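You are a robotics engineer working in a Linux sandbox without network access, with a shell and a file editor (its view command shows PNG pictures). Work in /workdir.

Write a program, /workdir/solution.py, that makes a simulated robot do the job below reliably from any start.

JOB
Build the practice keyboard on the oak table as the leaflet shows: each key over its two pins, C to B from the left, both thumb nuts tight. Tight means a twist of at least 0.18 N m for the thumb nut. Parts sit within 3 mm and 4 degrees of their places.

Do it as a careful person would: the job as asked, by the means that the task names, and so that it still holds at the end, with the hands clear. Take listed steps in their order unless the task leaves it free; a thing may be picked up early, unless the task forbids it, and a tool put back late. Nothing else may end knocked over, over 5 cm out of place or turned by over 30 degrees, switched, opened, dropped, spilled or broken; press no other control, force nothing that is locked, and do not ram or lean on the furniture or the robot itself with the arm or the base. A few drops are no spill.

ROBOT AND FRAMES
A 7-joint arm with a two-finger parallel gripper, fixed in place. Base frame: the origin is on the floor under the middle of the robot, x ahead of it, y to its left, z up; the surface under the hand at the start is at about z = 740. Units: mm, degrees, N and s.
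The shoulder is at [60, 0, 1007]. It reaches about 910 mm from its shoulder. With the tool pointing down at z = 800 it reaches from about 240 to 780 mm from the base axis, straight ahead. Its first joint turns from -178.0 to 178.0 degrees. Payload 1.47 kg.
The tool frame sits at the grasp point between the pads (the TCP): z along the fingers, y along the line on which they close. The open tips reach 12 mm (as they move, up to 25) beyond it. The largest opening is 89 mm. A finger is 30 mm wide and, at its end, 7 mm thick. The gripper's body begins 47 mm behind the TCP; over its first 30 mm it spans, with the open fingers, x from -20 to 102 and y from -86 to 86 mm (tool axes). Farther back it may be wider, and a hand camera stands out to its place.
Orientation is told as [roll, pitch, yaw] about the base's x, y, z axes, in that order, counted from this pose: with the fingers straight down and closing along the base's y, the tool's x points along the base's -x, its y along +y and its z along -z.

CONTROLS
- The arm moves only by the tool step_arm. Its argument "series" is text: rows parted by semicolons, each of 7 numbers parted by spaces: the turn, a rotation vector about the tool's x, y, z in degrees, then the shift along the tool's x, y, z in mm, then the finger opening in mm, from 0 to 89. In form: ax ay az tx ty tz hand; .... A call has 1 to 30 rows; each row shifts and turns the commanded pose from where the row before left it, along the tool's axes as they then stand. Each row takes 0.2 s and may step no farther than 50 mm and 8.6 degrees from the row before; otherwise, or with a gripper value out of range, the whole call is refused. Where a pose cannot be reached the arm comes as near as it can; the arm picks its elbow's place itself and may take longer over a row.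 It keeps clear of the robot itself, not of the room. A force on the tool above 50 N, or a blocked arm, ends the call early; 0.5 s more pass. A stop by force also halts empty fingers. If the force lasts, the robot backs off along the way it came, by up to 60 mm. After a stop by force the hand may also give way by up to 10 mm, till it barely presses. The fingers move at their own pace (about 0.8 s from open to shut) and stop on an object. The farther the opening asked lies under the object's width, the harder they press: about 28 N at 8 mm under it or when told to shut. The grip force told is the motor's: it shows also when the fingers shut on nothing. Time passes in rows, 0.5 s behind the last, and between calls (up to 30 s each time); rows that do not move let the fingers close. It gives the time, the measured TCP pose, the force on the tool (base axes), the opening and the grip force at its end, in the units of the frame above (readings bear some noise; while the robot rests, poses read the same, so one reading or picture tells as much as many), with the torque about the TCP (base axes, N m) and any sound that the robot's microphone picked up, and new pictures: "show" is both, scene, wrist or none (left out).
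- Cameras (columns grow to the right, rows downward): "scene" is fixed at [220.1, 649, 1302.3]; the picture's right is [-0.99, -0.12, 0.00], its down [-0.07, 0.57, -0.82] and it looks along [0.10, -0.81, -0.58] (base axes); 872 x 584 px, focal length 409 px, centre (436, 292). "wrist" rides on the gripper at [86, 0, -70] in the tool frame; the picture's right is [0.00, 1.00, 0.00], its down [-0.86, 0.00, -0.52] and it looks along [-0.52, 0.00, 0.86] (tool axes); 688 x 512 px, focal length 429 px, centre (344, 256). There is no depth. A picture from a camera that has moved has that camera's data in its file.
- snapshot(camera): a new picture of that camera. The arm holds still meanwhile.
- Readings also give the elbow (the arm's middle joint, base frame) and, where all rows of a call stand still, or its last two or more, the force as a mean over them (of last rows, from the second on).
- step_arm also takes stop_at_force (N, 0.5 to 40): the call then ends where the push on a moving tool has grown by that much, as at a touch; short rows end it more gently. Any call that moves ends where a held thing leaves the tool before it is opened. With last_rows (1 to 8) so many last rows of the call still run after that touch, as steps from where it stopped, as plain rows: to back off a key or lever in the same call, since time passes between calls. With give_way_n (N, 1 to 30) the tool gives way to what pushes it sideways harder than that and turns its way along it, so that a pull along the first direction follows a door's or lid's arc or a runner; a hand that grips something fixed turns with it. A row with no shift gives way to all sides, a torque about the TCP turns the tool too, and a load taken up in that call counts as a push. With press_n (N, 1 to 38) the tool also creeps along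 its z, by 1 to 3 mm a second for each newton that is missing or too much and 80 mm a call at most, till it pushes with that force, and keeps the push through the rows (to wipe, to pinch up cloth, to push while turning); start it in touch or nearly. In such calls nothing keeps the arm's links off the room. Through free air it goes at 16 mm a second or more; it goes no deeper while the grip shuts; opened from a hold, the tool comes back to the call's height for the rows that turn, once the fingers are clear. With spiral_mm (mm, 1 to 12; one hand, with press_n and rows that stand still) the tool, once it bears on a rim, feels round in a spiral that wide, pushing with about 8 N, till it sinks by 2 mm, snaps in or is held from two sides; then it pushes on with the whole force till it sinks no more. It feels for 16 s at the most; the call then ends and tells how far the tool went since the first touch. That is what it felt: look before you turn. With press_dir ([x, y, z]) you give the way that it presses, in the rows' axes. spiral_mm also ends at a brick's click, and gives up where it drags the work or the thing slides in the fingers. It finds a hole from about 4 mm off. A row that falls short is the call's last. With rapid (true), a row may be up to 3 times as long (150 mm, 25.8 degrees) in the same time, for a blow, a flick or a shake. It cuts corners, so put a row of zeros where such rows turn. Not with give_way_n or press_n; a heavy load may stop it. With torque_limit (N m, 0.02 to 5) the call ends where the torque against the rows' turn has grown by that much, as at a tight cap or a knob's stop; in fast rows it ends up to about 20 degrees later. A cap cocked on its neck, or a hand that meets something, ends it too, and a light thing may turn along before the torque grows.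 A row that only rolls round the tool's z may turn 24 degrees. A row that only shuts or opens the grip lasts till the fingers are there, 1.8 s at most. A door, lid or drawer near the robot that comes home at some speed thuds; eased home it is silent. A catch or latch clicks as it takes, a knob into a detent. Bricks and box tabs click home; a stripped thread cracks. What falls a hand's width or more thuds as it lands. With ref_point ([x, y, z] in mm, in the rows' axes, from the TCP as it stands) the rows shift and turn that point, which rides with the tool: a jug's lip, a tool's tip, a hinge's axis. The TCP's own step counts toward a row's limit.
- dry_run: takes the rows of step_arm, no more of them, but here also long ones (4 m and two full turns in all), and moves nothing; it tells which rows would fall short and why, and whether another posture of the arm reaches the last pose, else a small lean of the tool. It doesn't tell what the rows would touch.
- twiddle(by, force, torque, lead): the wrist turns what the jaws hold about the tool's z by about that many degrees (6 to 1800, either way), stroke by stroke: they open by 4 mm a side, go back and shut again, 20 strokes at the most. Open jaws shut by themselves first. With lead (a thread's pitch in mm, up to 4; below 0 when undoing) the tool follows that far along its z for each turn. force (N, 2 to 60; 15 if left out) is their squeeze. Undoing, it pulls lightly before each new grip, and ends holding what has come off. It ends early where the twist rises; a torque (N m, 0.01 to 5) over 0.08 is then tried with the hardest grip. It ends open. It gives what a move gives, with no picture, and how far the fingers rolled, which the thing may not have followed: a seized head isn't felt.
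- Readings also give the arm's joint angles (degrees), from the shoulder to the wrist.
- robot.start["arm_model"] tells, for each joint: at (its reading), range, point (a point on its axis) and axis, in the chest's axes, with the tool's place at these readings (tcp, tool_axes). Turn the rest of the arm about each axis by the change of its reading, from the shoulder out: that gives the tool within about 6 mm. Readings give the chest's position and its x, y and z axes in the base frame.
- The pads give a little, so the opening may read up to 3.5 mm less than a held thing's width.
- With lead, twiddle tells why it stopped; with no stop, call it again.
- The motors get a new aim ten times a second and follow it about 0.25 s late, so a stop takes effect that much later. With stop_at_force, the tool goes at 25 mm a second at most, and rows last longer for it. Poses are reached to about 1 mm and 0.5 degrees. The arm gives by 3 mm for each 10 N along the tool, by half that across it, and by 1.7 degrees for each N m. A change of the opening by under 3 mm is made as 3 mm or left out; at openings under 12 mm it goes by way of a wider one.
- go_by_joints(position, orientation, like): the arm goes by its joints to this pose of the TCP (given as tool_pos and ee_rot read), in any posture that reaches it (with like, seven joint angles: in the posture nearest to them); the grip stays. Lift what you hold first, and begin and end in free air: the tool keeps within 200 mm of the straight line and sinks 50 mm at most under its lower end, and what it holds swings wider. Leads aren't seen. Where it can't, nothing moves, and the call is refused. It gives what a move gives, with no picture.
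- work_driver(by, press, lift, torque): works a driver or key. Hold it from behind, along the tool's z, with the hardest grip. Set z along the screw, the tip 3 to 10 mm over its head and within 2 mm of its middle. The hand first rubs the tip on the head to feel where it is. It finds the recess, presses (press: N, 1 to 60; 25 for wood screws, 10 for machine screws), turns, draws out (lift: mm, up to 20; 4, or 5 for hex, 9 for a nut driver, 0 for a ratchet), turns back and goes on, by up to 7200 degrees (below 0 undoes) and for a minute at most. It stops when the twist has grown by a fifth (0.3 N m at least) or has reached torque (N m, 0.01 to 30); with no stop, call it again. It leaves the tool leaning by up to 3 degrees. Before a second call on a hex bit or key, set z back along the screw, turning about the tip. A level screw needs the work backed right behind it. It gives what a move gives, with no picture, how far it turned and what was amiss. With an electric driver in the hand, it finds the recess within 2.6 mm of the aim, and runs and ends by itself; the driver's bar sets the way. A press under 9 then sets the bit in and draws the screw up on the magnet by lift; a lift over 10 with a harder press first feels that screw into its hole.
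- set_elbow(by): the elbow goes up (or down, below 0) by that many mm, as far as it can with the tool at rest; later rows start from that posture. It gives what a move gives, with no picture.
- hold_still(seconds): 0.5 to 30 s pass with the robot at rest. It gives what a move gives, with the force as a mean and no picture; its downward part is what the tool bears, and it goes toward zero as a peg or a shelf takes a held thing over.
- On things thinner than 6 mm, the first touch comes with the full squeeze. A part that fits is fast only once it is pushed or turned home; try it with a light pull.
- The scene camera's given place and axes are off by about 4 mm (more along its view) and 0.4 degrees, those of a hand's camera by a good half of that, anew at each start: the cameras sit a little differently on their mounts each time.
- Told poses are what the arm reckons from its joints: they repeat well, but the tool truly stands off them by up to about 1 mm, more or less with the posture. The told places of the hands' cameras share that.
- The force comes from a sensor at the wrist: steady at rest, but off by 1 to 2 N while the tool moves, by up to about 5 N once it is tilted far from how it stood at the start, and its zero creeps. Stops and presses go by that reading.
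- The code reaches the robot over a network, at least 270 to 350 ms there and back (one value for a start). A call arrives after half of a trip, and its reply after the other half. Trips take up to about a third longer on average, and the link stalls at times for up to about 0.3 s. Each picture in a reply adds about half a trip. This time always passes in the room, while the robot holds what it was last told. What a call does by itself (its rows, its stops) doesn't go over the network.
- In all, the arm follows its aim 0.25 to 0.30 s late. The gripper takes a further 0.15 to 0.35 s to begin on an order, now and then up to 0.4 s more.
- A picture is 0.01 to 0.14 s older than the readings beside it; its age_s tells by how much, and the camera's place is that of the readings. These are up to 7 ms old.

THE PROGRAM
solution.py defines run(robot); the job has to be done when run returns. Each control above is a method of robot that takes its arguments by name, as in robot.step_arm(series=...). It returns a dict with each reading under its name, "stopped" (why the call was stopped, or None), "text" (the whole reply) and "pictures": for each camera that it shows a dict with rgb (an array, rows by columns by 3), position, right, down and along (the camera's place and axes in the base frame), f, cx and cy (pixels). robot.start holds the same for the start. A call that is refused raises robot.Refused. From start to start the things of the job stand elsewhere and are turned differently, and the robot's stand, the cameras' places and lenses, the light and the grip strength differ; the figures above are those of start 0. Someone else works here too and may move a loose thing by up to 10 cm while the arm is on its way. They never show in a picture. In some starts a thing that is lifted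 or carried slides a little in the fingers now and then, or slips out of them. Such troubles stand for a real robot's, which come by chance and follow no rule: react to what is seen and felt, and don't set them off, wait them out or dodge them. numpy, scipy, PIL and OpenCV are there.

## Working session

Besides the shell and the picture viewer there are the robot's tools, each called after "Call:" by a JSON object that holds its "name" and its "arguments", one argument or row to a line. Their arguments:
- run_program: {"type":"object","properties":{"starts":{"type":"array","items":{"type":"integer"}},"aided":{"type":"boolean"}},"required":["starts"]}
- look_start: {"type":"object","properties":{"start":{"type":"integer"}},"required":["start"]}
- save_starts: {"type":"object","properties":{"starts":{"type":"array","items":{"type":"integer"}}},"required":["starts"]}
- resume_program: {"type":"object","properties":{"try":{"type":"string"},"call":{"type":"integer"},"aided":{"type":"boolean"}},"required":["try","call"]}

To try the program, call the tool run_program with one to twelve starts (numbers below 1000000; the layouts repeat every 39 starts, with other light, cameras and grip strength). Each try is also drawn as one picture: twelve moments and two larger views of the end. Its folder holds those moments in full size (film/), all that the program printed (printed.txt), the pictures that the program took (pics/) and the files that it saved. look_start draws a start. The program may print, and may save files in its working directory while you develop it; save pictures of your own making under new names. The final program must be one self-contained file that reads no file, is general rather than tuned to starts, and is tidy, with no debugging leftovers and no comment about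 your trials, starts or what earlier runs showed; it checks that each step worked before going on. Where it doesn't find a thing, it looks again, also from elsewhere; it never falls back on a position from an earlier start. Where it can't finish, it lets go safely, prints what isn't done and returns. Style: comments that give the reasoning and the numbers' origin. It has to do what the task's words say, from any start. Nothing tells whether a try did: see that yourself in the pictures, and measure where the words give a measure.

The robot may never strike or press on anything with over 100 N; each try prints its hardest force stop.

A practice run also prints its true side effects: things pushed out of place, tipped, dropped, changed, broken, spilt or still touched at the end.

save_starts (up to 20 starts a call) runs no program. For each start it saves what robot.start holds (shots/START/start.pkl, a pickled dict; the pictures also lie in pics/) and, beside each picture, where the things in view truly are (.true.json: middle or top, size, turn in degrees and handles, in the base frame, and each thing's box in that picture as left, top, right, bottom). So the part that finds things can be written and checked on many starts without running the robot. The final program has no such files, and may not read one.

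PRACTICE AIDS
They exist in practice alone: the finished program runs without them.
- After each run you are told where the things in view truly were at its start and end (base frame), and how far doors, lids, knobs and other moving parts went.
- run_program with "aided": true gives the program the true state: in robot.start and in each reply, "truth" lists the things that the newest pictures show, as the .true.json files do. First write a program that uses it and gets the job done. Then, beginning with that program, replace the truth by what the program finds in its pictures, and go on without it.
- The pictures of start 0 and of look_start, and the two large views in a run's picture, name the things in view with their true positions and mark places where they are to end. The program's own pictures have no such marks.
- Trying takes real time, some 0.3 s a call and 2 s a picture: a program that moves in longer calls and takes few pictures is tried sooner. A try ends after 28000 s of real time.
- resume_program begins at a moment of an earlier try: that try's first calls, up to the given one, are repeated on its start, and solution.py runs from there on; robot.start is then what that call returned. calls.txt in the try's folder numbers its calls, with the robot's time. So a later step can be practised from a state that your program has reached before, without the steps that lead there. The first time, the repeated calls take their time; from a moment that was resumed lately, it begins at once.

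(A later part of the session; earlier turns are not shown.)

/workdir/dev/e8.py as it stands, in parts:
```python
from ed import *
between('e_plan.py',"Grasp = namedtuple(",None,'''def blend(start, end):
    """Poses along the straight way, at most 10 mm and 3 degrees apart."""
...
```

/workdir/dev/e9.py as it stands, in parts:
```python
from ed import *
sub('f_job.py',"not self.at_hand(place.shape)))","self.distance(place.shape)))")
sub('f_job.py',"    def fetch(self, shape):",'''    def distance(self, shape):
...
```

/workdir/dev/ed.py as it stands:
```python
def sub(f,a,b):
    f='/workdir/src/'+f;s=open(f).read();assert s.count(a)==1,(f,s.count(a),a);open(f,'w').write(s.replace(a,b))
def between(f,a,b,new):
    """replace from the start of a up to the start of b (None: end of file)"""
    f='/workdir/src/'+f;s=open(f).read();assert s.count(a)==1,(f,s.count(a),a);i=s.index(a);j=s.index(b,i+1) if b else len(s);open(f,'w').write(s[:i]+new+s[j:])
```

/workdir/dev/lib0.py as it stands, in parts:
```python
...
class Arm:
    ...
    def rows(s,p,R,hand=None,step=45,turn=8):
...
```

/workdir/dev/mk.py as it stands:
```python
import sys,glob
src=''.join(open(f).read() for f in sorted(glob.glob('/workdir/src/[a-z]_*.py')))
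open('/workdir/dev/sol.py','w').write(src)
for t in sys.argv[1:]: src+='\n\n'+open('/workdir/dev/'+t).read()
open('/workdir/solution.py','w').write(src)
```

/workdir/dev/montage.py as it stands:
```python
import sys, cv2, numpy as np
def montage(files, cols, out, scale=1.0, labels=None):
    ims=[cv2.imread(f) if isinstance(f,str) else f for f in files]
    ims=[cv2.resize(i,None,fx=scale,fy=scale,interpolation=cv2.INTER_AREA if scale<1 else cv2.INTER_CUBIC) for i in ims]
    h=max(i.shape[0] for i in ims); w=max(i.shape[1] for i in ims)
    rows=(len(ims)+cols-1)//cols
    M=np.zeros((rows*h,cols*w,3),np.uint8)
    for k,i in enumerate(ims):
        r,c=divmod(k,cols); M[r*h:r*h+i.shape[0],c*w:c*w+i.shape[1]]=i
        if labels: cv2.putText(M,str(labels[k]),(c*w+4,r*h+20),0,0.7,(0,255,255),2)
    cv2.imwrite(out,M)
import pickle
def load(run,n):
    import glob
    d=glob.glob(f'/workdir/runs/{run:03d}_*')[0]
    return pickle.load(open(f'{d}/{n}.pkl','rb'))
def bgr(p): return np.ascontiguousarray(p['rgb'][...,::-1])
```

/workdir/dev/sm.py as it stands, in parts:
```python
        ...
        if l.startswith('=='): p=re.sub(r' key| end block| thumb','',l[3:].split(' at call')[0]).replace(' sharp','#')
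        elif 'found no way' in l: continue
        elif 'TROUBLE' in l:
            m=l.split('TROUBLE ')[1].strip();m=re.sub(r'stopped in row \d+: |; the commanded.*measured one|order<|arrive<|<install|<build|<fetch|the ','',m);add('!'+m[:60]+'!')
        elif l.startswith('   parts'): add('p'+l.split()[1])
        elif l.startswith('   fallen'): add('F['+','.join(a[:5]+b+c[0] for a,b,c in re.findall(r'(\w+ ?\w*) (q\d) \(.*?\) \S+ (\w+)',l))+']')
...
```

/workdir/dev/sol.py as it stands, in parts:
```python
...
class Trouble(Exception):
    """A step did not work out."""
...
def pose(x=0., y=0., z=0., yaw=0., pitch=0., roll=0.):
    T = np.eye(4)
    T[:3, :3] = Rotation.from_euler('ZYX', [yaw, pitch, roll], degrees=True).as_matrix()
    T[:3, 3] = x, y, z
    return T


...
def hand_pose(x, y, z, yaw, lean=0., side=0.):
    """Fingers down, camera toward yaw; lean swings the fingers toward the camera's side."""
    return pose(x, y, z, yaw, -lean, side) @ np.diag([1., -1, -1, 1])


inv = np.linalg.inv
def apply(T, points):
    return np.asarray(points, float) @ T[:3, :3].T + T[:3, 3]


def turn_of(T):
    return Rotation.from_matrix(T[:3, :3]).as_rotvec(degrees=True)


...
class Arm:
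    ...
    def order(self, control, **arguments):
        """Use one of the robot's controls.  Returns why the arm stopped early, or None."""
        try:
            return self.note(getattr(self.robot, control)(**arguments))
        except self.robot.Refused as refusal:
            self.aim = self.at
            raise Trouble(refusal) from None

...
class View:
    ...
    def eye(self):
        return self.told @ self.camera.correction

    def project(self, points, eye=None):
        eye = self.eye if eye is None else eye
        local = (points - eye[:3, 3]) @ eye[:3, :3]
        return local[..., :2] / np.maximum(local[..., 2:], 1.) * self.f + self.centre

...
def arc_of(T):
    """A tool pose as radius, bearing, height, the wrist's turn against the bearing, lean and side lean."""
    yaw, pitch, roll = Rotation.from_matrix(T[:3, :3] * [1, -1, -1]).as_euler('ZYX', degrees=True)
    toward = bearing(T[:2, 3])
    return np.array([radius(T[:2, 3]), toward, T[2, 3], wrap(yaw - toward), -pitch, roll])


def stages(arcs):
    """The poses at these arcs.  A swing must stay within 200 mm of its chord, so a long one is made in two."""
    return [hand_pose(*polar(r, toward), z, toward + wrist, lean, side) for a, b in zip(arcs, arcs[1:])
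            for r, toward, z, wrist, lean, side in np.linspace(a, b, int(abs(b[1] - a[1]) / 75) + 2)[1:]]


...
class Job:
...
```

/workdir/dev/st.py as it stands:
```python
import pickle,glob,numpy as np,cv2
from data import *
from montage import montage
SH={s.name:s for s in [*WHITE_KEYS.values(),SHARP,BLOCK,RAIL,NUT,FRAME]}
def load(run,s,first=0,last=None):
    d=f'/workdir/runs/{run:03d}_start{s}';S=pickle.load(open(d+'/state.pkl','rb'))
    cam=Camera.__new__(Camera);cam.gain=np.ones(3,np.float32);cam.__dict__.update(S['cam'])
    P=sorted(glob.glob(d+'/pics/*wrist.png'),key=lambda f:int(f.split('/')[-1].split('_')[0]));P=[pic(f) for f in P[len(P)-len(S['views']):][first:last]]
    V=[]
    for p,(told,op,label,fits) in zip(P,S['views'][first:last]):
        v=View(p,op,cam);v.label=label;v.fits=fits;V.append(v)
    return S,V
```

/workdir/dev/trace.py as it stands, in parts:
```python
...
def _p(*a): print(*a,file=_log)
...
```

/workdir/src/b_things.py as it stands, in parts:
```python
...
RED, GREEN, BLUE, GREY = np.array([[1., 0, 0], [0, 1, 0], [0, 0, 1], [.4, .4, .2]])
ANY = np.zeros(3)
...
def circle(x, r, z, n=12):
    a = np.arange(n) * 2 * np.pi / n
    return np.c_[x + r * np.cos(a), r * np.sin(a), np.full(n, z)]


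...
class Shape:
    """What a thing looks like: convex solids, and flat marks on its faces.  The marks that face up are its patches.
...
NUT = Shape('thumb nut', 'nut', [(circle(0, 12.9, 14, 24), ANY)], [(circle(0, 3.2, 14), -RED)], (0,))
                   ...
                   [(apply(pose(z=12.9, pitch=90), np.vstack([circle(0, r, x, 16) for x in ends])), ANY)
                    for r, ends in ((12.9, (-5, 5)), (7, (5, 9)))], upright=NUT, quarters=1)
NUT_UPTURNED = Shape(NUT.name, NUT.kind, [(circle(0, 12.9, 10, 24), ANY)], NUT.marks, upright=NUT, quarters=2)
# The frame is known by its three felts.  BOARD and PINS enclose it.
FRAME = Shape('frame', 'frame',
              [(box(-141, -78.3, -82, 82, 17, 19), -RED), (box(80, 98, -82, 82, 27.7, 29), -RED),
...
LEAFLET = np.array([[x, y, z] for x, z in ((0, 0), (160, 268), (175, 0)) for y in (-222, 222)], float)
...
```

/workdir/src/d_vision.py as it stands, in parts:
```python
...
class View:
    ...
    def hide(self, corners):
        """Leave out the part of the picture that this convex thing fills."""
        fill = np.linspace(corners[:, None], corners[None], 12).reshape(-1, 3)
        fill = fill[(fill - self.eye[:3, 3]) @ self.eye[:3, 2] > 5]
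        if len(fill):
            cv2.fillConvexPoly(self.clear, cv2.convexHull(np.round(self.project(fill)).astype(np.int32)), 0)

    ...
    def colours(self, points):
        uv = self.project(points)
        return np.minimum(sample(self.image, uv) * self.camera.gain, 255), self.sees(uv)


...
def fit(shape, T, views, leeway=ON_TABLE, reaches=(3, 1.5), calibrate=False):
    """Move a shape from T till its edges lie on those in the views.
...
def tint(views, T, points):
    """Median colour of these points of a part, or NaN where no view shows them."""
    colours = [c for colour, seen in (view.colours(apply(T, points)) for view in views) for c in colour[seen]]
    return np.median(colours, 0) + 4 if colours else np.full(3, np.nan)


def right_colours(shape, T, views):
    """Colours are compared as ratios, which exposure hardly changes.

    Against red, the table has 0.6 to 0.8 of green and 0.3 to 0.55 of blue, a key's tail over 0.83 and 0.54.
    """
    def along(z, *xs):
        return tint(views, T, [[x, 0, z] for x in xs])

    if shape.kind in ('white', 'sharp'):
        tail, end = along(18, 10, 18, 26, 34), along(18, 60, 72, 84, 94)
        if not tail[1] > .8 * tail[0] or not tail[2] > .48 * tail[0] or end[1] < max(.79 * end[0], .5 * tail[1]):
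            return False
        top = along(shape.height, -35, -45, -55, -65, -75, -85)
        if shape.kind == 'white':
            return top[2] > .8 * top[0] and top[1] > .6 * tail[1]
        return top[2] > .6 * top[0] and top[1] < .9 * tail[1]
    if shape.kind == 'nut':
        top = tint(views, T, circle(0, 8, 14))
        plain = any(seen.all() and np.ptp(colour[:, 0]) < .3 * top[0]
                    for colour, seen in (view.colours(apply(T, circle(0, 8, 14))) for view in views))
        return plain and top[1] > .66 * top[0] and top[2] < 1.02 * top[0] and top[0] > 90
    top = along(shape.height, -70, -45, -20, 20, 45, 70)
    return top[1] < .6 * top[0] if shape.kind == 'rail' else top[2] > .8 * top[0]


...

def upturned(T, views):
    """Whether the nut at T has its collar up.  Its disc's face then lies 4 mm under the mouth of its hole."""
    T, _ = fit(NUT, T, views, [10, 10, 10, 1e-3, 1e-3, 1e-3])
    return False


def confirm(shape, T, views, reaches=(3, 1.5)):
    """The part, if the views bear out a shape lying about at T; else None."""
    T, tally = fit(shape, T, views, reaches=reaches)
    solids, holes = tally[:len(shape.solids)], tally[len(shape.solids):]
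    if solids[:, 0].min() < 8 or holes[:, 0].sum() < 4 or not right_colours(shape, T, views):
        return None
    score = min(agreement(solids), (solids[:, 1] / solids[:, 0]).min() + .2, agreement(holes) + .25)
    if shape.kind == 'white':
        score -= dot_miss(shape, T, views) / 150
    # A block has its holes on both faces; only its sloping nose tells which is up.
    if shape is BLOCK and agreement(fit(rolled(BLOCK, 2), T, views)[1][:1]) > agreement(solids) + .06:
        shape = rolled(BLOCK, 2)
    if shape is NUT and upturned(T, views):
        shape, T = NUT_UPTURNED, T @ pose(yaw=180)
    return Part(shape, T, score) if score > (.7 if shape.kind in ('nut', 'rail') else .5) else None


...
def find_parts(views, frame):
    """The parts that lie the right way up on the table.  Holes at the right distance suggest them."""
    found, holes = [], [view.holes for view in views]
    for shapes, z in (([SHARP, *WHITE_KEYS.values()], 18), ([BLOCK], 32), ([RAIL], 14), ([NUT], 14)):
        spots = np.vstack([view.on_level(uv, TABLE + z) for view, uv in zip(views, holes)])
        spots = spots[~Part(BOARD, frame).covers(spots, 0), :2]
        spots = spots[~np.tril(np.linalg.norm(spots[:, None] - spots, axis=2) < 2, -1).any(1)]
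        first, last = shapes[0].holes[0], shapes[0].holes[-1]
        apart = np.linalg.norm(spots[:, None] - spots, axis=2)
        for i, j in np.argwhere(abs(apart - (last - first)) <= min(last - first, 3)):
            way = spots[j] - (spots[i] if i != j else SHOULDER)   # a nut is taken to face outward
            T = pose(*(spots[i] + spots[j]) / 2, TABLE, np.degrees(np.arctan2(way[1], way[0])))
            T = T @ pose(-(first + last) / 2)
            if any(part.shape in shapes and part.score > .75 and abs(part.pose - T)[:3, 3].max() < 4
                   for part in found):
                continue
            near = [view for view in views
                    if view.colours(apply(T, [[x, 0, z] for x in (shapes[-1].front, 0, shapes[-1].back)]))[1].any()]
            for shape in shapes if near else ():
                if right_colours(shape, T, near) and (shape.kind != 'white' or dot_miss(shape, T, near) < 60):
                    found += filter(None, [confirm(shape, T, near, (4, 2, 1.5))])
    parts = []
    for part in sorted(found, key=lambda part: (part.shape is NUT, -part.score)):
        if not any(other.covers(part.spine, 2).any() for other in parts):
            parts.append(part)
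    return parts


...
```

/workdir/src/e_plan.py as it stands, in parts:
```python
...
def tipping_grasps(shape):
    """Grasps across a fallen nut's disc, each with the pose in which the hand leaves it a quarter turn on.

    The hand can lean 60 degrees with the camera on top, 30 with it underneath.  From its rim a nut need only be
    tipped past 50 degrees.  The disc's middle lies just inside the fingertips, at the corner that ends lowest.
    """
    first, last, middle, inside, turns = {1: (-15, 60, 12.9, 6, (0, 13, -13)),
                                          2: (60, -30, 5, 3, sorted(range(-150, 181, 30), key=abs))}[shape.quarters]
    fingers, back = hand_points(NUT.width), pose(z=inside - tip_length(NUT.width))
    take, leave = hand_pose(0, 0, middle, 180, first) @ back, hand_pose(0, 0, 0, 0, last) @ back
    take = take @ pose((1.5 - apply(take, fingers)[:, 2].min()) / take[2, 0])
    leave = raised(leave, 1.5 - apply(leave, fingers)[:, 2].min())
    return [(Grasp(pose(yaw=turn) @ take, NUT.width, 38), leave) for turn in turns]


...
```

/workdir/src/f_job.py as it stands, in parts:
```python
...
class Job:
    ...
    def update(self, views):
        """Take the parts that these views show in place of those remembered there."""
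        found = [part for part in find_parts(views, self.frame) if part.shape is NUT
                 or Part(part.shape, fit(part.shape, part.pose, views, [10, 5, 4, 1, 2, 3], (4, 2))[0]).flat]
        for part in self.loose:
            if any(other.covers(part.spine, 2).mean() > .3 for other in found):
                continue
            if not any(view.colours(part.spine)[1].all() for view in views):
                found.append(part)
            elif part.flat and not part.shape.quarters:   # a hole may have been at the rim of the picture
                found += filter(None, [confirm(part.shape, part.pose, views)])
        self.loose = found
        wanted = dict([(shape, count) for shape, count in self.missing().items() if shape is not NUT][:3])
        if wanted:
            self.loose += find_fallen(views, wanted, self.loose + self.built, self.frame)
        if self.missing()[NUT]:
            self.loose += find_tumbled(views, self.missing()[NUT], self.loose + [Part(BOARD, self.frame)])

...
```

View /workdir/view/a.png

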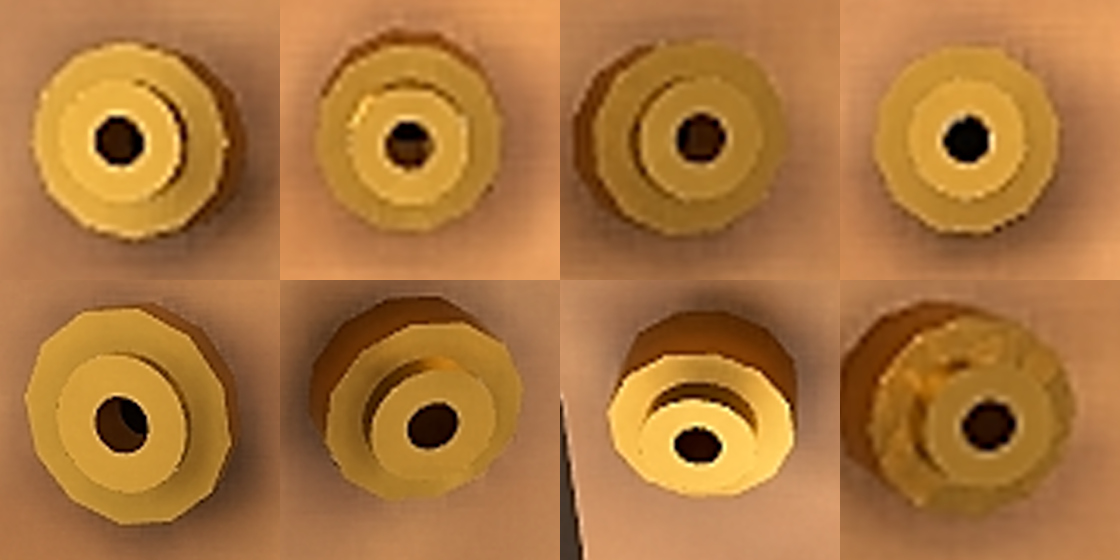

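```bash
cd /workdir/dev; cat > /tmp/e.py <<'E'
from ed import *
sub('b_things.py','''(7, (5, 9)))]''','''(7.5, (5, 9)))]''')
sub('b_things.py','''NUT_UPTURNED = Shape(NUT.name, NUT.kind, [(circle(0, 12.9, 10, 24), ANY)], NUT.marks, upright=NUT, quarters=2)
''','''NUT_UPTURNED = Shape(NUT.name, NUT.kind, [(circle(0, 12.9, 10, 24), ANY)],
                     [(circle(0, 7.9, 14, 24), GREY), *NUT.marks], upright=NUT, quarters=2)
''')
between('d_vision.py','def upturned(','def confirm(','')
sub('d_vision.py','''    if shape is NUT and upturned(T, views):
        shape, T = NUT_UPTURNED, T @ pose(yaw=180)
''','')
sub('d_vision.py','''        top = tint(views, T, circle(0, 8, 14))
        plain = any(seen.all() and np.ptp(colour[:, 0]) < .3 * top[0]
                    for colour, seen in (view.colours(apply(T, circle(0, 8, 14))) for view in views))
''','''        ring = circle(0, 5.6 if shape.quarters else 8, 14)
        top = tint(views, T, ring)
        plain = any(seen.all() and np.ptp(colour[:, 0]) < .3 * top[0]
                    for colour, seen in (view.colours(apply(T, ring)) for view in views))
''')
sub('d_vision.py','''([NUT], 14)):''','''([NUT, NUT_UPTURNED], 14)):''')
sub('d_vision.py','''    for part in sorted(found, key=lambda part: (part.shape is NUT, -part.score)):
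''','''    # Any hole may pass for a nut, and an upturned nut for an upright one, so these give way.
    for part in sorted(found, key=lambda part: (part.shape.kind == 'nut', part.shape is NUT, -part.score)):
''')
sub('f_job.py','''if part.shape is NUT
                 or Part''','''if part.shape.kind == 'nut'
                 or Part''')
sub('e_plan.py','''(0, 13, -13)),''','''(180, 167, 193)),''')
sub('e_plan.py','''hand_pose(0, 0, middle, 180, first)''','''hand_pose(0, 0, middle, 0, first)''')
E
PYTHONPATH=. python /tmp/e.py; python mk.py trace.py; cat > nut2.py <<'E'
from st import *
def sc(T,V):
    o=[]
    for sh in NUT,NUT_UPTURNED:
        R,t=fit(sh,T,V,reaches=(4,2,1.5));c=confirm(sh,T,V,(4,2,1.5));o.append('%s %s'%((t[:,1]/np.maximum(t[:,0],1)).round(2).tolist(),c and round(c.score,2)))
    return ' | '.join(o)
S,V=load(40,29,16,32)
T=fit(NUT_UPTURNED,S['frame']@pose(-124.5,-232,0),V,reaches=(8,4,2))[0];T[2,3]=740
for W in [V[:4],V[7:]]+[[v] for v in V]:
    if any(v.colours(T[None,:3,3])[1][0] for v in W): print('UP',len(W),sc(T,W))
print([(p.shape.name,p.shape.quarters) for p in find_parts(V[:4],S['frame'])])
for run,s in [(37,s) for s in (11,13,15,27,28,29,33,35)]+[(38,s) for s in (72,50,52,54,65,84)]+[(36,s) for s in (5,16,10,18,20,22,23,25)]:
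    S,V=load(run,s,0,10)
    for v in V: v.hide(apply(S['leaflet'],LEAFLET))
    P=find_parts(V,S['frame']);print(s,len(P),sum(p.shape is NUT_UPTURNED for p in P),*[sc(p.pose,V) for p in P if p.shape.kind=='nut'],sep='  ')
E
python nut2.py
```

```text
UP 4 [0.61, 1.0] None | [1.0, 0.99, 1.0] 1.0
UP 9 [0.53, 1.0] None | [0.94, 0.89, 1.0] 0.94
UP 1 [1.0, 0.67] None | [1.0, 1.0, 1.0] 1.0
UP 1 [1.0, 1.0] 1.0 | [1.0, 1.0, 1.0] 1.0
UP 1 [1.0, 0.58] None | [1.0, 1.0, 1.0] 1.0
UP 1 [1.0, 1.0] 1.0 | [1.0, 1.0, 1.0] 1.0
UP 1 [0.6, 0.5] None | [1.0, 1.0, 1.0] 1.0
UP 1 [0.9, 0.08] None | [1.0, 0.88, 1.0] 1.0
UP 1 [1.0, 0.17] None | [1.0, 0.67, 1.0] 0.98
UP 1 [0.0, 0.0] None | [0.0, 0.0, 0.0] None
UP 1 [1.0, 0.33] None | [1.0, 0.83, 1.0] 1.0
UP 1 [1.0, 1.0] 1.0 | [1.0, 1.0, 1.0] 1.0
UP 1 [1.0, 0.33] None | [1.0, 0.88, 1.0] 1.0
[('thumb nut', 2), ('thumb nut', 0)]
11  16  0  [1.0, 1.0] 1.0 | [0.94, 0.0, 0.62] None  [1.0, 1.0] 1.0 | [0.56, 0.02, 1.0] None
13  16  0  [1.0, 1.0] 1.0 | [0.71, 0.0, 0.81] None  [1.0, 1.0] 1.0 | [0.61, 0.0, 0.83] None
15  16  0  [1.0, 1.0] 1.0 | [0.79, 0.0, 0.56] None  [0.94, 1.0] 0.94 | [0.78, 0.0, 0.83] None
27  17  0  [0.92, 1.0] 0.92 | [0.74, 0.0, 0.9] None  [0.81, 1.0] 0.81 | [0.79, 0.0, 0.83] None
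28  17  0  [1.0, 1.0] 1.0 | [0.37, 0.0, 0.88] None  [0.99, 1.0] 0.99 | [0.56, 0.0, 0.89] None
29  17  0  [1.0, 1.0] 1.0 | [0.69, 0.0, 1.0] None  [1.0, 1.0] 1.0 | [0.85, 0.0, 1.0] None
33  17  0  [1.0, 1.0] 1.0 | [0.88, 0.0, 1.0] None  [0.96, 1.0] 0.96 | [0.54, 0.0, 0.75] None
35  17  0  [1.0, 1.0] 1.0 | [0.86, 0.0, 0.67] None  [0.98, 1.0] 0.98 | [0.65, 0.0, 0.88] None
72  17  0  [0.98, 1.0] 0.98 | [0.73, 0.0, 1.0] None  [0.9, 1.0] 0.9 | [0.55, 0.0, 1.0] None
50  16  0  [1.0, 1.0] 1.0 | [0.96, 0.0, 0.67] None  [1.0, 1.0] 1.0 | [0.68, 0.0, 0.88] None
52  16  0  [1.0, 1.0] 1.0 | [0.71, 0.0, 0.92] None  [1.0, 1.0] 1.0 | [0.68, 0.0, 0.92] None
54  17  0  [1.0, 0.94] 1.0 | [0.76, 0.0, 0.61] None  [0.93, 0.96] 0.93 | [0.77, 0.0, 0.67] None
65  17  0  [1.0, 1.0] 1.0 | [0.69, 0.0, 1.0] None  [0.98, 1.0] 0.98 | [0.69, 0.0, 0.96] None
84  17  0  [1.0, 1.0] 1.0 | [0.45, 0.0, 1.0] None  [1.0, 1.0] 1.0 | [0.6, 0.0, 1.0] None
5  17  0  [1.0, 1.0] 1.0 | [0.72, 0.0, 0.79] None  [1.0, 1.0] 1.0 | [0.69, 0.0, 0.67] None
16  17  0  [1.0, 0.96] 1.0 | [0.75, 0.0, 0.67] None  [0.97, 0.83] 0.97 | [0.74, 0.0, 0.78] None
10  17  0  [1.0, 1.0] 1.0 | [0.66, 0.0, 0.67] None  [1.0, 1.0] 1.0 | [0.62, 0.0, 1.0] None
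18  17  0  [1.0, 1.0] 1.0 | [0.77, 0.0, 0.83] None  [1.0, 0.92] 1.0 | [0.73, 0.0, 0.92] None
20  17  0  [1.0, 1.0] 1.0 | [0.56, 0.0, 1.0] None  [0.98, 1.0] 0.98 | [0.68, 0.0, 1.0] None
22  17  0  [1.0, 1.0] 1.0 | [0.54, 0.0, 1.0] None  [1.0, 1.0] 1.0 | [1.0, 0.0, 0.92] None
23  17  0  [1.0, 1.0] 1.0 | [0.5, 0.0, 0.83] None  [1.0, 0.97] 1.0 | [0.56, 0.0, 0.89] None
25  17  0  [1.0, 1.0] 1.0 | [0.42, 0.0, 1.0] None  [1.0, 1.0] 1.0 | [0.69, 0.0, 1.0] None
```

```bash
cd /workdir/dev; python - <<'E'
import glob,re
n=0;ns=0
for f in sorted(glob.glob('/workdir/runs/0[123]*/trace.txt')):
    L=open(f).read().split('\n');p='';tg=None;pg=None
    if len(L)<400: continue
    n+=1;k=0;out=[]
    for l in L:
        if l.startswith('=='): p=l[3:].split(' at')[0]
        m=re.match(r'#(\d+) t(\d+) (\S*) (\S+) \((\S+) (\S+) (\S+) ',l)
        if not m: continue
        if 'grip<close_on' in l or 'grip<take' in l: tg=int(m[2]);pg=[float(m[i]) for i in (5,6,7)]
        if 'left the tool' in l and tg:
            q=[float(m[i]) for i in (5,6,7)]
            out.append('%s:%s t+%d d%.0f z+%.0f'%(p[:7],m[4].split('<')[0 if 'travel' in m[4][:6] else 1][:7],int(m[2])-tg,((q[0]-pg[0])**2+(q[1]-pg[1])**2)**.5,q[2]-pg[2]))
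    if out: ns+=1;print(f.split('/')[-2],*out,sep=' | ')
print(n,ns)
E
```

```text
016_start17 | D key:move t+2 d2 z+35 | D sharp:move t+1 d1 z+41 | left en:travel t+52 d609 z+95
017_start4 | D sharp:move t+1 d1 z+41 | D sharp:move t+2 d1 z+40 | A sharp:move t+2 d0 z+40
017_start5 | left en:set_in t+34 d411 z+28
017_start72 | F sharp:move t+3 d1 z+95
020_start10 | G key:line t+2 d0 z+40 | key rai:line t+2 d0 z+40
020_start15 | G key:line t+2 d1 z+40 | B key:line t+1 d0 z+41 | A sharp:line t+4 d0 z+96
020_start72 | G sharp:line t+2 d0 z+39 | left th:swing t+5 d267 z+97
036_start10 | C sharp:travel t+4 d89 z+101
036_start20 | F sharp:lift t+3 d1 z+95
036_start22 | G key:lift t+2 d1 z+40 | C sharp:travel t+6 d274 z+99
036_start25 | C sharp:lift t+2 d1 z+40 | A sharp:lift t+3 d1 z+96
038_start52 | right e:lift t+2 d1 z+40 | key rai:lift t+2 d0 z+40
038_start54 | B key:lift t+2 d1 z+39
038_start72 | right e:lift t+2 d0 z+40
038_start84 | F key:travel t+5 d71 z+99 | F key:lift t+4 d1 z+96 | D key:lift t+4 d1 z+96 | right t:lift t+2 d0 z+42
33 15
```

```bash
cd /workdir/dev; cat > x9.py <<'E'
import random as _random, sys as _s2
_D={'n':0,'rng':None}
_tr=Job.travel
def _tr2(s,goal,opening=None,around=None):
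    if _D['rng'] is None: _D['rng']=_random.Random(int(s.robot.start['pictures']['wrist']['rgb'].sum()) if s.robot.start['pictures']['wrist'] else 1)
    R=_D['rng']
    if s.held and _s2._getframe(1).f_code.co_name=='install' and R.random()<(.45 if s.held.shape is NUT else .22):
        a,b=arc_of(s.arm.aim),arc_of(goal)
        n=int(max(np.linalg.norm((goal-s.arm.aim)[:3,3])/40,np.linalg.norm(turn_of(inv(goal)@s.arm.aim))/7))+2
        way=stages(list(np.linspace(a,b,n+1)));k=R.randint(1,max(1,int(n*.85)));rows=[]
        for i,T in enumerate(way[:k+3][:30]):
            step,s.arm.aim=inv(s.arm.aim)@T,T
            rows.append(' '.join('%.3f'%x for x in(*turn_of(step),*step[:3,3],0 if i<k-1 else s.arm.width+10)))
        _p('   DROP %d/%d'%(k,n));s.arm.order('step_arm',series='; '.join(rows));s.arm.opening=s.arm.width;s.held=None
        raise Trouble('injected')
    return _tr(s,goal,opening,around)
Job.travel=_tr2
E
python mk.py x9.py trace.py; sed -i "s/elif l.startswith('   parts')/elif l.startswith('   tumbled'): add('T%d'%l.count('('))\n        elif l.startswith('   parts')/; s/if 'found no way' in l: continue/if 'found no way' in l or 'injected' in l: continue/" sm.py; sed -i "s/elif 'found no way' in l: continue/elif 'found no way' in l or 'injected' in l: continue/" sm.py; grep -n "injected\|tumbled" sm.py
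```

```text
11:        elif 'found no way' in l or 'injected' in l: continue
14:        elif l.startswith('   tumbled'): add('T%d'%l.count('('))
```

Call:
{"name": "run_program", "arguments": {
  "starts": [31,32,34,37,38,28]
}}

```text
start 31: the program ran to its end; ended at 2017 s after 962 calls; force stops 0; side effects: none; picture: runs/041_start31/film.png
truly, at the start (base frame, mm): red dot key middle [426.0, 176.0, 749.0], turned 1.0 degrees; orange dot key middle [602.0, 242.0, 749.0], turned 8.0 degrees; yellow dot key middle [267.0, 251.0, 749.0], turned -5.0 degrees; green dot key middle [491.0, 191.0, 749.0], turned 0.0 degrees; blue dot key middle [328.0, 180.0, 749.0], turned 1.0 degrees; purple dot key middle [534.0, 195.0, 749.0], turned 0.0 degrees; pink dot key middle [375.0, 187.0, 749.0], turned -4.0 degrees; sharp key middle [268.0, -323.0, 755.0], turned 174.0 degrees; sharp key middle [313.0, -326.0, 755.0], turned -180.0 degrees; sharp key middle [359.0, -360.0, 755.0], turned 176.0 degrees; sharp key middle [396.0, -329.0, 755.0], turned 179.0 degrees; sharp key middle [437.0, -319.0, 755.0], turned 177.0 degrees; end block middle [488.0, -356.0, 756.0], turned -178.0 degrees; end block middle [605.0, -358.0, 756.0], turned -177.0 degrees; key rail middle [279.0, -58.0, 747.0], turned -88.0 degrees; thumb nut middle [303.0, -486.0, 747.0], turned -27.0 degrees
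truly, at the end (base frame, mm): red dot key middle [448.0, -9.0, 778.0], turned -90.0 degrees; orange dot key middle [448.0, -33.0, 778.0], turned -90.0 degrees; yellow dot key middle [448.0, -56.0, 778.0], turned -90.0 degrees; green dot key middle [448.0, -79.0, 778.0], turned -90.0 degrees; blue dot key middle [448.0, -103.0, 778.0], turned -90.0 degrees; purple dot key middle [448.0, -127.0, 778.0], turned -90.0 degrees; pink dot key middle [448.0, -150.0, 778.0], turned -90.0 degrees; sharp key middle [473.0, -19.0, 784.0], turned -90.0 degrees; sharp key middle [474.0, -47.0, 784.0], turned -90.0 degrees; sharp key middle [473.0, -88.0, 784.0], turned -90.0 degrees; sharp key middle [473.0, -115.0, 784.0], turned -90.0 degrees; sharp key middle [473.0, -142.0, 784.0], turned -90.0 degrees; end block middle [448.0, 18.0, 773.0], turned -90.0 degrees; end block middle [449.0, -178.0, 773.0], turned -90.0 degrees; key rail middle [457.0, -79.0, 796.0], turned 90.0 degrees; thumb nut middle [483.0, -164.0, 796.0], turned 29.0 degrees
Stopped: no thumb nut lies ready.  Not fitted: right thumb nut

start 32: the program ran to its end; ended at 1501 s after 645 calls; force stops 0; side effects: none; picture: runs/041_start32/film.png
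truly, at the start (base frame, mm): red dot key middle [490.0, 231.0, 749.0], turned 3.0 degrees; orange dot key middle [663.0, 274.0, 749.0], turned 0.0 degrees; yellow dot key middle [330.0, 233.0, 749.0], turned -5.0 degrees; green dot key middle [538.0, 242.0, 749.0], turned 0.0 degrees; blue dot key middle [380.0, 245.0, 749.0], turned 0.0 degrees; purple dot key middle [594.0, 269.0, 749.0], turned -7.0 degrees; pink dot key middle [425.0, 245.0, 749.0], turned 0.0 degrees; sharp key middle [323.0, -281.0, 755.0], turned -176.0 degrees; sharp key middle [365.0, -268.0, 755.0], turned 178.0 degrees; sharp key middle [413.0, -294.0, 755.0], turned 179.0 degrees; sharp key middle [447.0, -266.0, 755.0], turned -178.0 degrees; sharp key middle [491.0, -317.0, 755.0], turned 177.0 degrees; end block middle [552.0, -323.0, 756.0], turned -176.0 degrees; end block middle [633.0, -318.0, 756.0], turned -174.0 degrees; key rail middle [307.0, -37.0, 747.0], turned -90.0 degrees; thumb nut middle [357.0, -440.0, 747.0], turned 86.0 degrees
truly, at the end (base frame, mm): red dot key middle [498.0, 41.0, 778.0], turned -90.0 degrees; orange dot key middle [498.0, 18.0, 778.0], turned -90.0 degrees; yellow dot key middle [498.0, -6.0, 778.0], turned -90.0 degrees; green dot key middle [498.0, -29.0, 778.0], turned -90.0 degrees; blue dot key middle [498.0, -53.0, 778.0], turned -90.0 degrees; purple dot key middle [498.0, -76.0, 778.0], turned -90.0 degrees; pink dot key middle [498.0, -100.0, 778.0], turned -90.0 degrees; sharp key middle [523.0, 32.0, 784.0], turned -90.0 degrees; sharp key middle [523.0, 3.0, 784.0], turned -90.0 degrees; sharp key middle [524.0, -38.0, 784.0], turned -91.0 degrees; sharp key middle [523.0, -64.0, 784.0], turned -91.0 degrees; sharp key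 middle [524.0, -92.0, 784.0], turned -90.0 degrees; end block middle [499.0, 68.0, 773.0], turned -90.0 degrees; end block middle [499.0, -128.0, 773.0], turned -90.0 degrees; key rail middle [507.0, -30.0, 796.0], turned 90.0 degrees; thumb nut middle [507.0, 68.0, 810.0], turned 121.0 degrees
The keyboard is built.

start 34: the program ran to its end; ended at 1453 s after 732 calls; force stops 0; side effects: none; picture: runs/041_start34/film.png
truly, at the start (base frame, mm): red dot key middle [489.0, 371.0, 749.0], turned 176.0 degrees; orange dot key middle [632.0, 303.0, 749.0], turned 2.0 degrees; yellow dot key middle [323.0, 324.0, 749.0], turned 0.0 degrees; green dot key middle [539.0, 295.0, 749.0], turned 0.0 degrees; blue dot key middle [369.0, 288.0, 749.0], turned 0.0 degrees; purple dot key middle [584.0, 296.0, 749.0], turned 2.0 degrees; pink dot key middle [420.0, 294.0, 749.0], turned 1.0 degrees; sharp key middle [304.0, -211.0, 755.0], turned 177.0 degrees; sharp key middle [349.0, -216.0, 755.0], turned -177.0 degrees; sharp key middle [403.0, -252.0, 755.0], turned 177.0 degrees; sharp key middle [443.0, -213.0, 755.0], turned -177.0 degrees; sharp key middle [496.0, -210.0, 755.0], turned 179.0 degrees; end block middle [540.0, -247.0, 756.0], turned 178.0 degrees; end block middle [622.0, -246.0, 756.0], turned -178.0 degrees; key rail middle [331.0, 19.0, 747.0], turned -90.0 degrees; thumb nut middle [356.0, -395.0, 747.0], turned -101.0 degrees
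truly, at the end (base frame, mm): red dot key middle [498.0, 91.0, 778.0], turned -90.0 degrees; orange dot key middle [498.0, 68.0, 778.0], turned -90.0 degrees; yellow dot key middle [498.0, 44.0, 778.0], turned -90.0 degrees; green dot key middle [498.0, 21.0, 778.0], turned -90.0 degrees; blue dot key middle [498.0, -3.0, 778.0], turned -90.0 degrees; purple dot key middle [498.0, -27.0, 778.0], turned -90.0 degrees; pink dot key middle [498.0, -50.0, 778.0], turned -90.0 degrees; sharp key middle [523.0, -15.0, 784.0], turned -90.0 degrees; sharp key middle [523.0, 12.0, 784.0], turned -91.0 degrees; sharp key middle [523.0, 82.0, 784.0], turned -90.0 degrees; sharp key middle [504.0, -101.0, 755.0], turned -89.0 degrees; sharp key middle [523.0, 53.0, 784.0], turned -90.0 degrees; end block middle [540.0, -247.0, 756.0], turned 178.0 degrees; end block middle [622.0, -246.0, 756.0], turned -178.0 degrees; key rail middle [331.0, 19.0, 747.0], turned -90.0 degrees; thumb nut middle [356.0, -395.0, 747.0], turned -101.0 degrees
Stopped: no sharp lies ready.  Not fitted: A sharp, left end block, right end block, key rail, left thumb nut, right thumb nut

start 37: the program ran to its end; ended at 1114 s after 435 calls; force stops 0; side effects: none; picture: runs/041_start37/film.png
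truly, at the start (base frame, mm): red dot key middle [429.0, 403.0, 749.0], turned 178.0 degrees; orange dot key middle [598.0, 407.0, 749.0], turned 2.0 degrees; yellow dot key middle [273.0, 457.0, 749.0], turned -174.0 degrees; green dot key middle [478.0, 375.0, 749.0], turned -4.0 degrees; blue dot key middle [330.0, 395.0, 749.0], turned 0.0 degrees; purple dot key middle [530.0, 401.0, 749.0], turned 3.0 degrees; pink dot key middle [375.0, 395.0, 749.0], turned 0.0 degrees; sharp key middle [247.0, -142.0, 755.0], turned 177.0 degrees; sharp key middle [322.0, -111.0, 755.0], turned 177.0 degrees; sharp key middle [356.0, -126.0, 755.0], turned -180.0 degrees; sharp key middle [403.0, -108.0, 755.0], turned -178.0 degrees; sharp key middle [449.0, -111.0, 755.0], turned -180.0 degrees; end block middle [500.0, -178.0, 756.0], turned 178.0 degrees; end block middle [571.0, -154.0, 756.0], turned -178.0 degrees; key rail middle [248.0, 184.0, 747.0], turned -92.0 degrees; thumb nut middle [439.0, -265.0, 747.0], turned 177.0 degrees
truly, at the end (base frame, mm): red dot key middle [447.0, 192.0, 778.0], turned -90.0 degrees; orange dot key middle [447.0, 168.0, 778.0], turned -90.0 degrees; yellow dot key middle [447.0, 145.0, 778.0], turned -90.0 degrees; green dot key middle [447.0, 121.0, 778.0], turned -90.0 degrees; blue dot key middle [448.0, 98.0, 778.0], turned -90.0 degrees; purple dot key middle [448.0, 74.0, 778.0], turned -90.0 degrees; pink dot key middle [447.0, 51.0, 778.0], turned -90.0 degrees; sharp key middle [472.0, 182.0, 784.0], turned -90.0 degrees; sharp key middle [474.0, 154.0, 784.0], turned -90.0 degrees; sharp key middle [473.0, 113.0, 784.0], turned -91.0 degrees; sharp key middle [473.0, 86.0, 784.0], turned -91.0 degrees; sharp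 key middle [473.0, 59.0, 784.0], turned -90.0 degrees; end block middle [447.0, 219.0, 773.0], turned -90.0 degrees; end block middle [448.0, 23.0, 773.0], turned -90.0 degrees; key rail middle [457.0, 121.0, 796.0], turned -90.0 degrees; thumb nut middle [457.0, 23.0, 810.0], turned -169.0 degrees
The keyboard is built.

start 38: the program ran to its end; ended at 1487 s after 617 calls; force stops 0; side effects: none; picture: runs/041_start38/film.png
truly, at the start (base frame, mm): red dot key middle [484.0, 344.0, 749.0], turned 178.0 degrees; orange dot key middle [649.0, 285.0, 749.0], turned -5.0 degrees; yellow dot key middle [335.0, 282.0, 749.0], turned -3.0 degrees; green dot key middle [535.0, 333.0, 749.0], turned -2.0 degrees; blue dot key middle [380.0, 295.0, 749.0], turned 0.0 degrees; purple dot key middle [584.0, 295.0, 749.0], turned 0.0 degrees; pink dot key middle [430.0, 328.0, 749.0], turned -2.0 degrees; sharp key middle [328.0, -269.0, 755.0], turned 178.0 degrees; sharp key middle [363.0, -226.0, 755.0], turned -180.0 degrees; sharp key middle [399.0, -257.0, 755.0], turned -178.0 degrees; sharp key middle [448.0, -237.0, 755.0], turned -7.0 degrees; sharp key middle [492.0, -226.0, 755.0], turned -180.0 degrees; end block middle [536.0, -251.0, 756.0], turned -178.0 degrees; end block middle [636.0, -255.0, 756.0], turned 163.0 degrees; key rail middle [326.0, -36.0, 747.0], turned -92.0 degrees; thumb nut middle [287.0, -355.0, 747.0], turned -23.0 degrees
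truly, at the end (base frame, mm): red dot key middle [498.0, 90.0, 778.0], turned -90.0 degrees; orange dot key middle [497.0, 67.0, 778.0], turned -90.0 degrees; yellow dot key middle [497.0, 44.0, 778.0], turned -90.0 degrees; green dot key middle [497.0, 21.0, 778.0], turned -90.0 degrees; blue dot key middle [497.0, -3.0, 778.0], turned -90.0 degrees; purple dot key middle [497.0, -27.0, 778.0], turned -90.0 degrees; pink dot key middle [498.0, -50.0, 778.0], turned -90.0 degrees; sharp key middle [524.0, 53.0, 784.0], turned -90.0 degrees; sharp key middle [522.0, 81.0, 784.0], turned -90.0 degrees; sharp key middle [523.0, 12.0, 784.0], turned -91.0 degrees; sharp key middle [523.0, -15.0, 784.0], turned -91.0 degrees; sharp key middle [523.0, -42.0, 784.0], turned -90.0 degrees; end block middle [498.0, 118.0, 773.0], turned -90.0 degrees; end block middle [498.0, -77.0, 773.0], turned -90.0 degrees; key rail middle [507.0, 20.0, 796.0], turned 90.0 degrees; thumb nut middle [506.0, 118.0, 810.0], turned 23.0 degrees
The keyboard is built.

start 28: the program ran to its end; ended at 1421 s after 569 calls; force stops 0; side effects: none; picture: runs/041_start28/film.png
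truly, at the start (base frame, mm): red dot key middle [486.0, 302.0, 749.0], turned -1.0 degrees; orange dot key middle [712.0, 361.0, 749.0], turned 154.0 degrees; yellow dot key middle [341.0, 354.0, 749.0], turned 0.0 degrees; green dot key middle [539.0, 295.0, 749.0], turned 0.0 degrees; blue dot key middle [380.0, 295.0, 749.0], turned 0.0 degrees; purple dot key middle [607.0, 308.0, 749.0], turned 4.0 degrees; pink dot key middle [444.0, 330.0, 749.0], turned 0.0 degrees; sharp key middle [319.0, -250.0, 755.0], turned 174.0 degrees; sharp key middle [365.0, -214.0, 755.0], turned -176.0 degrees; sharp key middle [406.0, -231.0, 755.0], turned -177.0 degrees; sharp key middle [450.0, -236.0, 755.0], turned 178.0 degrees; sharp key middle [497.0, -223.0, 755.0], turned 178.0 degrees; end block middle [546.0, -252.0, 756.0], turned -177.0 degrees; end block middle [598.0, -283.0, 756.0], turned 180.0 degrees; key rail middle [299.0, 80.0, 747.0], turned -80.0 degrees; thumb nut middle [381.0, -364.0, 747.0], turned 119.0 degrees
truly, at the end (base frame, mm): red dot key middle [498.0, 90.0, 778.0], turned -90.0 degrees; orange dot key middle [498.0, 66.0, 778.0], turned -90.0 degrees; yellow dot key middle [497.0, 43.0, 778.0], turned -90.0 degrees; green dot key middle [498.0, 20.0, 778.0], turned -90.0 degrees; blue dot key middle [498.0, -3.0, 778.0], turned -91.0 degrees; purple dot key middle [498.0, -27.0, 778.0], turned -90.0 degrees; pink dot key middle [498.0, -50.0, 778.0], turned -90.0 degrees; sharp key middle [523.0, 81.0, 784.0], turned -90.0 degrees; sharp key middle [523.0, 53.0, 784.0], turned -90.0 degrees; sharp key middle [523.0, 11.0, 784.0], turned -90.0 degrees; sharp key middle [523.0, -15.0, 784.0], turned -91.0 degrees; sharp key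 middle [523.0, -43.0, 784.0], turned -90.0 degrees; end block middle [498.0, 117.0, 773.0], turned -90.0 degrees; end block middle [498.0, -78.0, 773.0], turned -90.0 degrees; key rail middle [507.0, 19.0, 796.0], turned 90.0 degrees; thumb nut middle [507.0, 118.0, 810.0], turned 142.0 degrees
The keyboard is built.
```

```bash
cd /workdir/dev; python sm.py 41 | cut -c1-1300
```

```text
041_start28 | : p17 | C#: DROP 4/14 p7 F[sharpq0R] p9 | right: DROP 3/13 p2 F[end bq1f] p2 | left nut: DROP 3/14 p2 | right nut: s cpu 29 mem 251
041_start31 | : p17 | E: !fingers met something at E key close_on<take! p5 | F: DROP 12/16 p7 F[F keyq1R] | G: !F key is not where it was take<shift! p5 F[F keyq1R] p3 F[F keyq1f] | A: x | F: p1 | D#: DROP 7/13 p5 F[sharpq0R] p8 | right: DROP 5/12 p4 p3 s | left nut: DROP 1/15 p2 DROP 8/14 p0 T0 p1 T0 | right nut: DROP 2/10 p1 T0 p1 T0 p0 T1 p1 T0 DROP 3/7 p1 T0 p1 T0 !no thumb nut lies ready fetch! p0 T0 p0 T0 !no thumb nut lies ready fetch! p0 T0 p0 T0 !no thumb nut lies ready fetch! p0 T0 p0 T0 !no thumb nut lies ready fetch! cpu 96 mem 253
041_start32 | : p17 | C: x | D: x | E: x | G: x | left: DROP 4/12 p4 F[end bq0f] DROP 11/13 p1 F[end bq1R] p3 F[end bq3R] | right: p0 F[end bq1f] p2 F[end bq3f] p1 | left: p1 s | left nut: s | right nut: s cpu 55 mem 248
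041_start34 | : p17 | D: DROP 5/16 p4 F[A keyq0R,D keyq0f] !A key is not where it was take<shift! p4 F[D keyq0R,A keyq0f] p13 F[key rq0f,D keyq0R] | E: p6 !E key is not in fingers close_on<take! p5 | A: DROP 2/16 p3 F[A keyq0R] | B: p3 | C#: DROP 1/13 p8 F[sharpq1f] | D#: DROP 5/12 p4 F[sharpq1f] T0 p7 F[] | F#: p5 F[sharpq1f,sharpq2R] !sharp is not where it was take<shift! p7 F[sharpq1f] | G#: !sharp cannot be reached shift! p2 F[sharpq1f,sharpq2f] p1 | A#: !sharp is not where it was take<shift! p5 F[sharpq2f] !sharp cannot be reached shift! p2 p5 F[key rq0f] !sharp cannot be reached shift! p2 p6 !sharp cannot be reached shift! p3 p5 F[] !no sharp lies ready fetch! p4 F[sharpq3R] p4 F[key rq0f] !no sharp lies ready fetch! cpu 228 mem 253
041_start37 | : p17 | right: s | key rail: s cpu 9 mem 242
041_start38 | : p17 | D: DROP 3/15 p5 F[D keyq1R] | E: p5 F[D keyq1f] | G: DROP 3/16 p3 F[D keyq1R] p12 F[D keyq1R,G keyq1f] | A: p2 F[D keyq1f] | D: p1 F[D keyq1f] p2 | key rail: s | left nut: s cpu 72 mem 250
```

```bash
cd /workdir/dev; python - <<'E'
from st import *
I=[]
for s,p,k0 in ((31,np.array([483,-164,796.]),2.6),(34,np.array([504,-101,755.]),1.3)):
    S,V=load(41,s,-30);c=[]
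    for v in V:
        if v.colours(p[None])[1][0]: c.append((np.linalg.norm(v.project(p)-v.centre),len(c),v))
    for _,_,v in sorted(c)[:8:2][:3]:
        u=v.project(p);k=np.linalg.norm(v.eye[:3,3]-p)/v.f*k0
        M=np.array([[k,0,200-k*u[0]],[0,k,200-k*u[1]]]);I.append(cv2.warpAffine(v.image[...,::-1].astype(np.uint8),M,(400,400),flags=cv2.INTER_CUBIC))
    print(apply(inv(S['frame']),p))
cv2.imwrite('/workdir/view/a.png',np.vstack([np.hstack(I[:3]),np.hstack(I[3:])]))
E
```

```text
[ 12.96611811 -83.59224485  55.62108501]
[ -17.21077349 -121.3906893    15.70101149]
```

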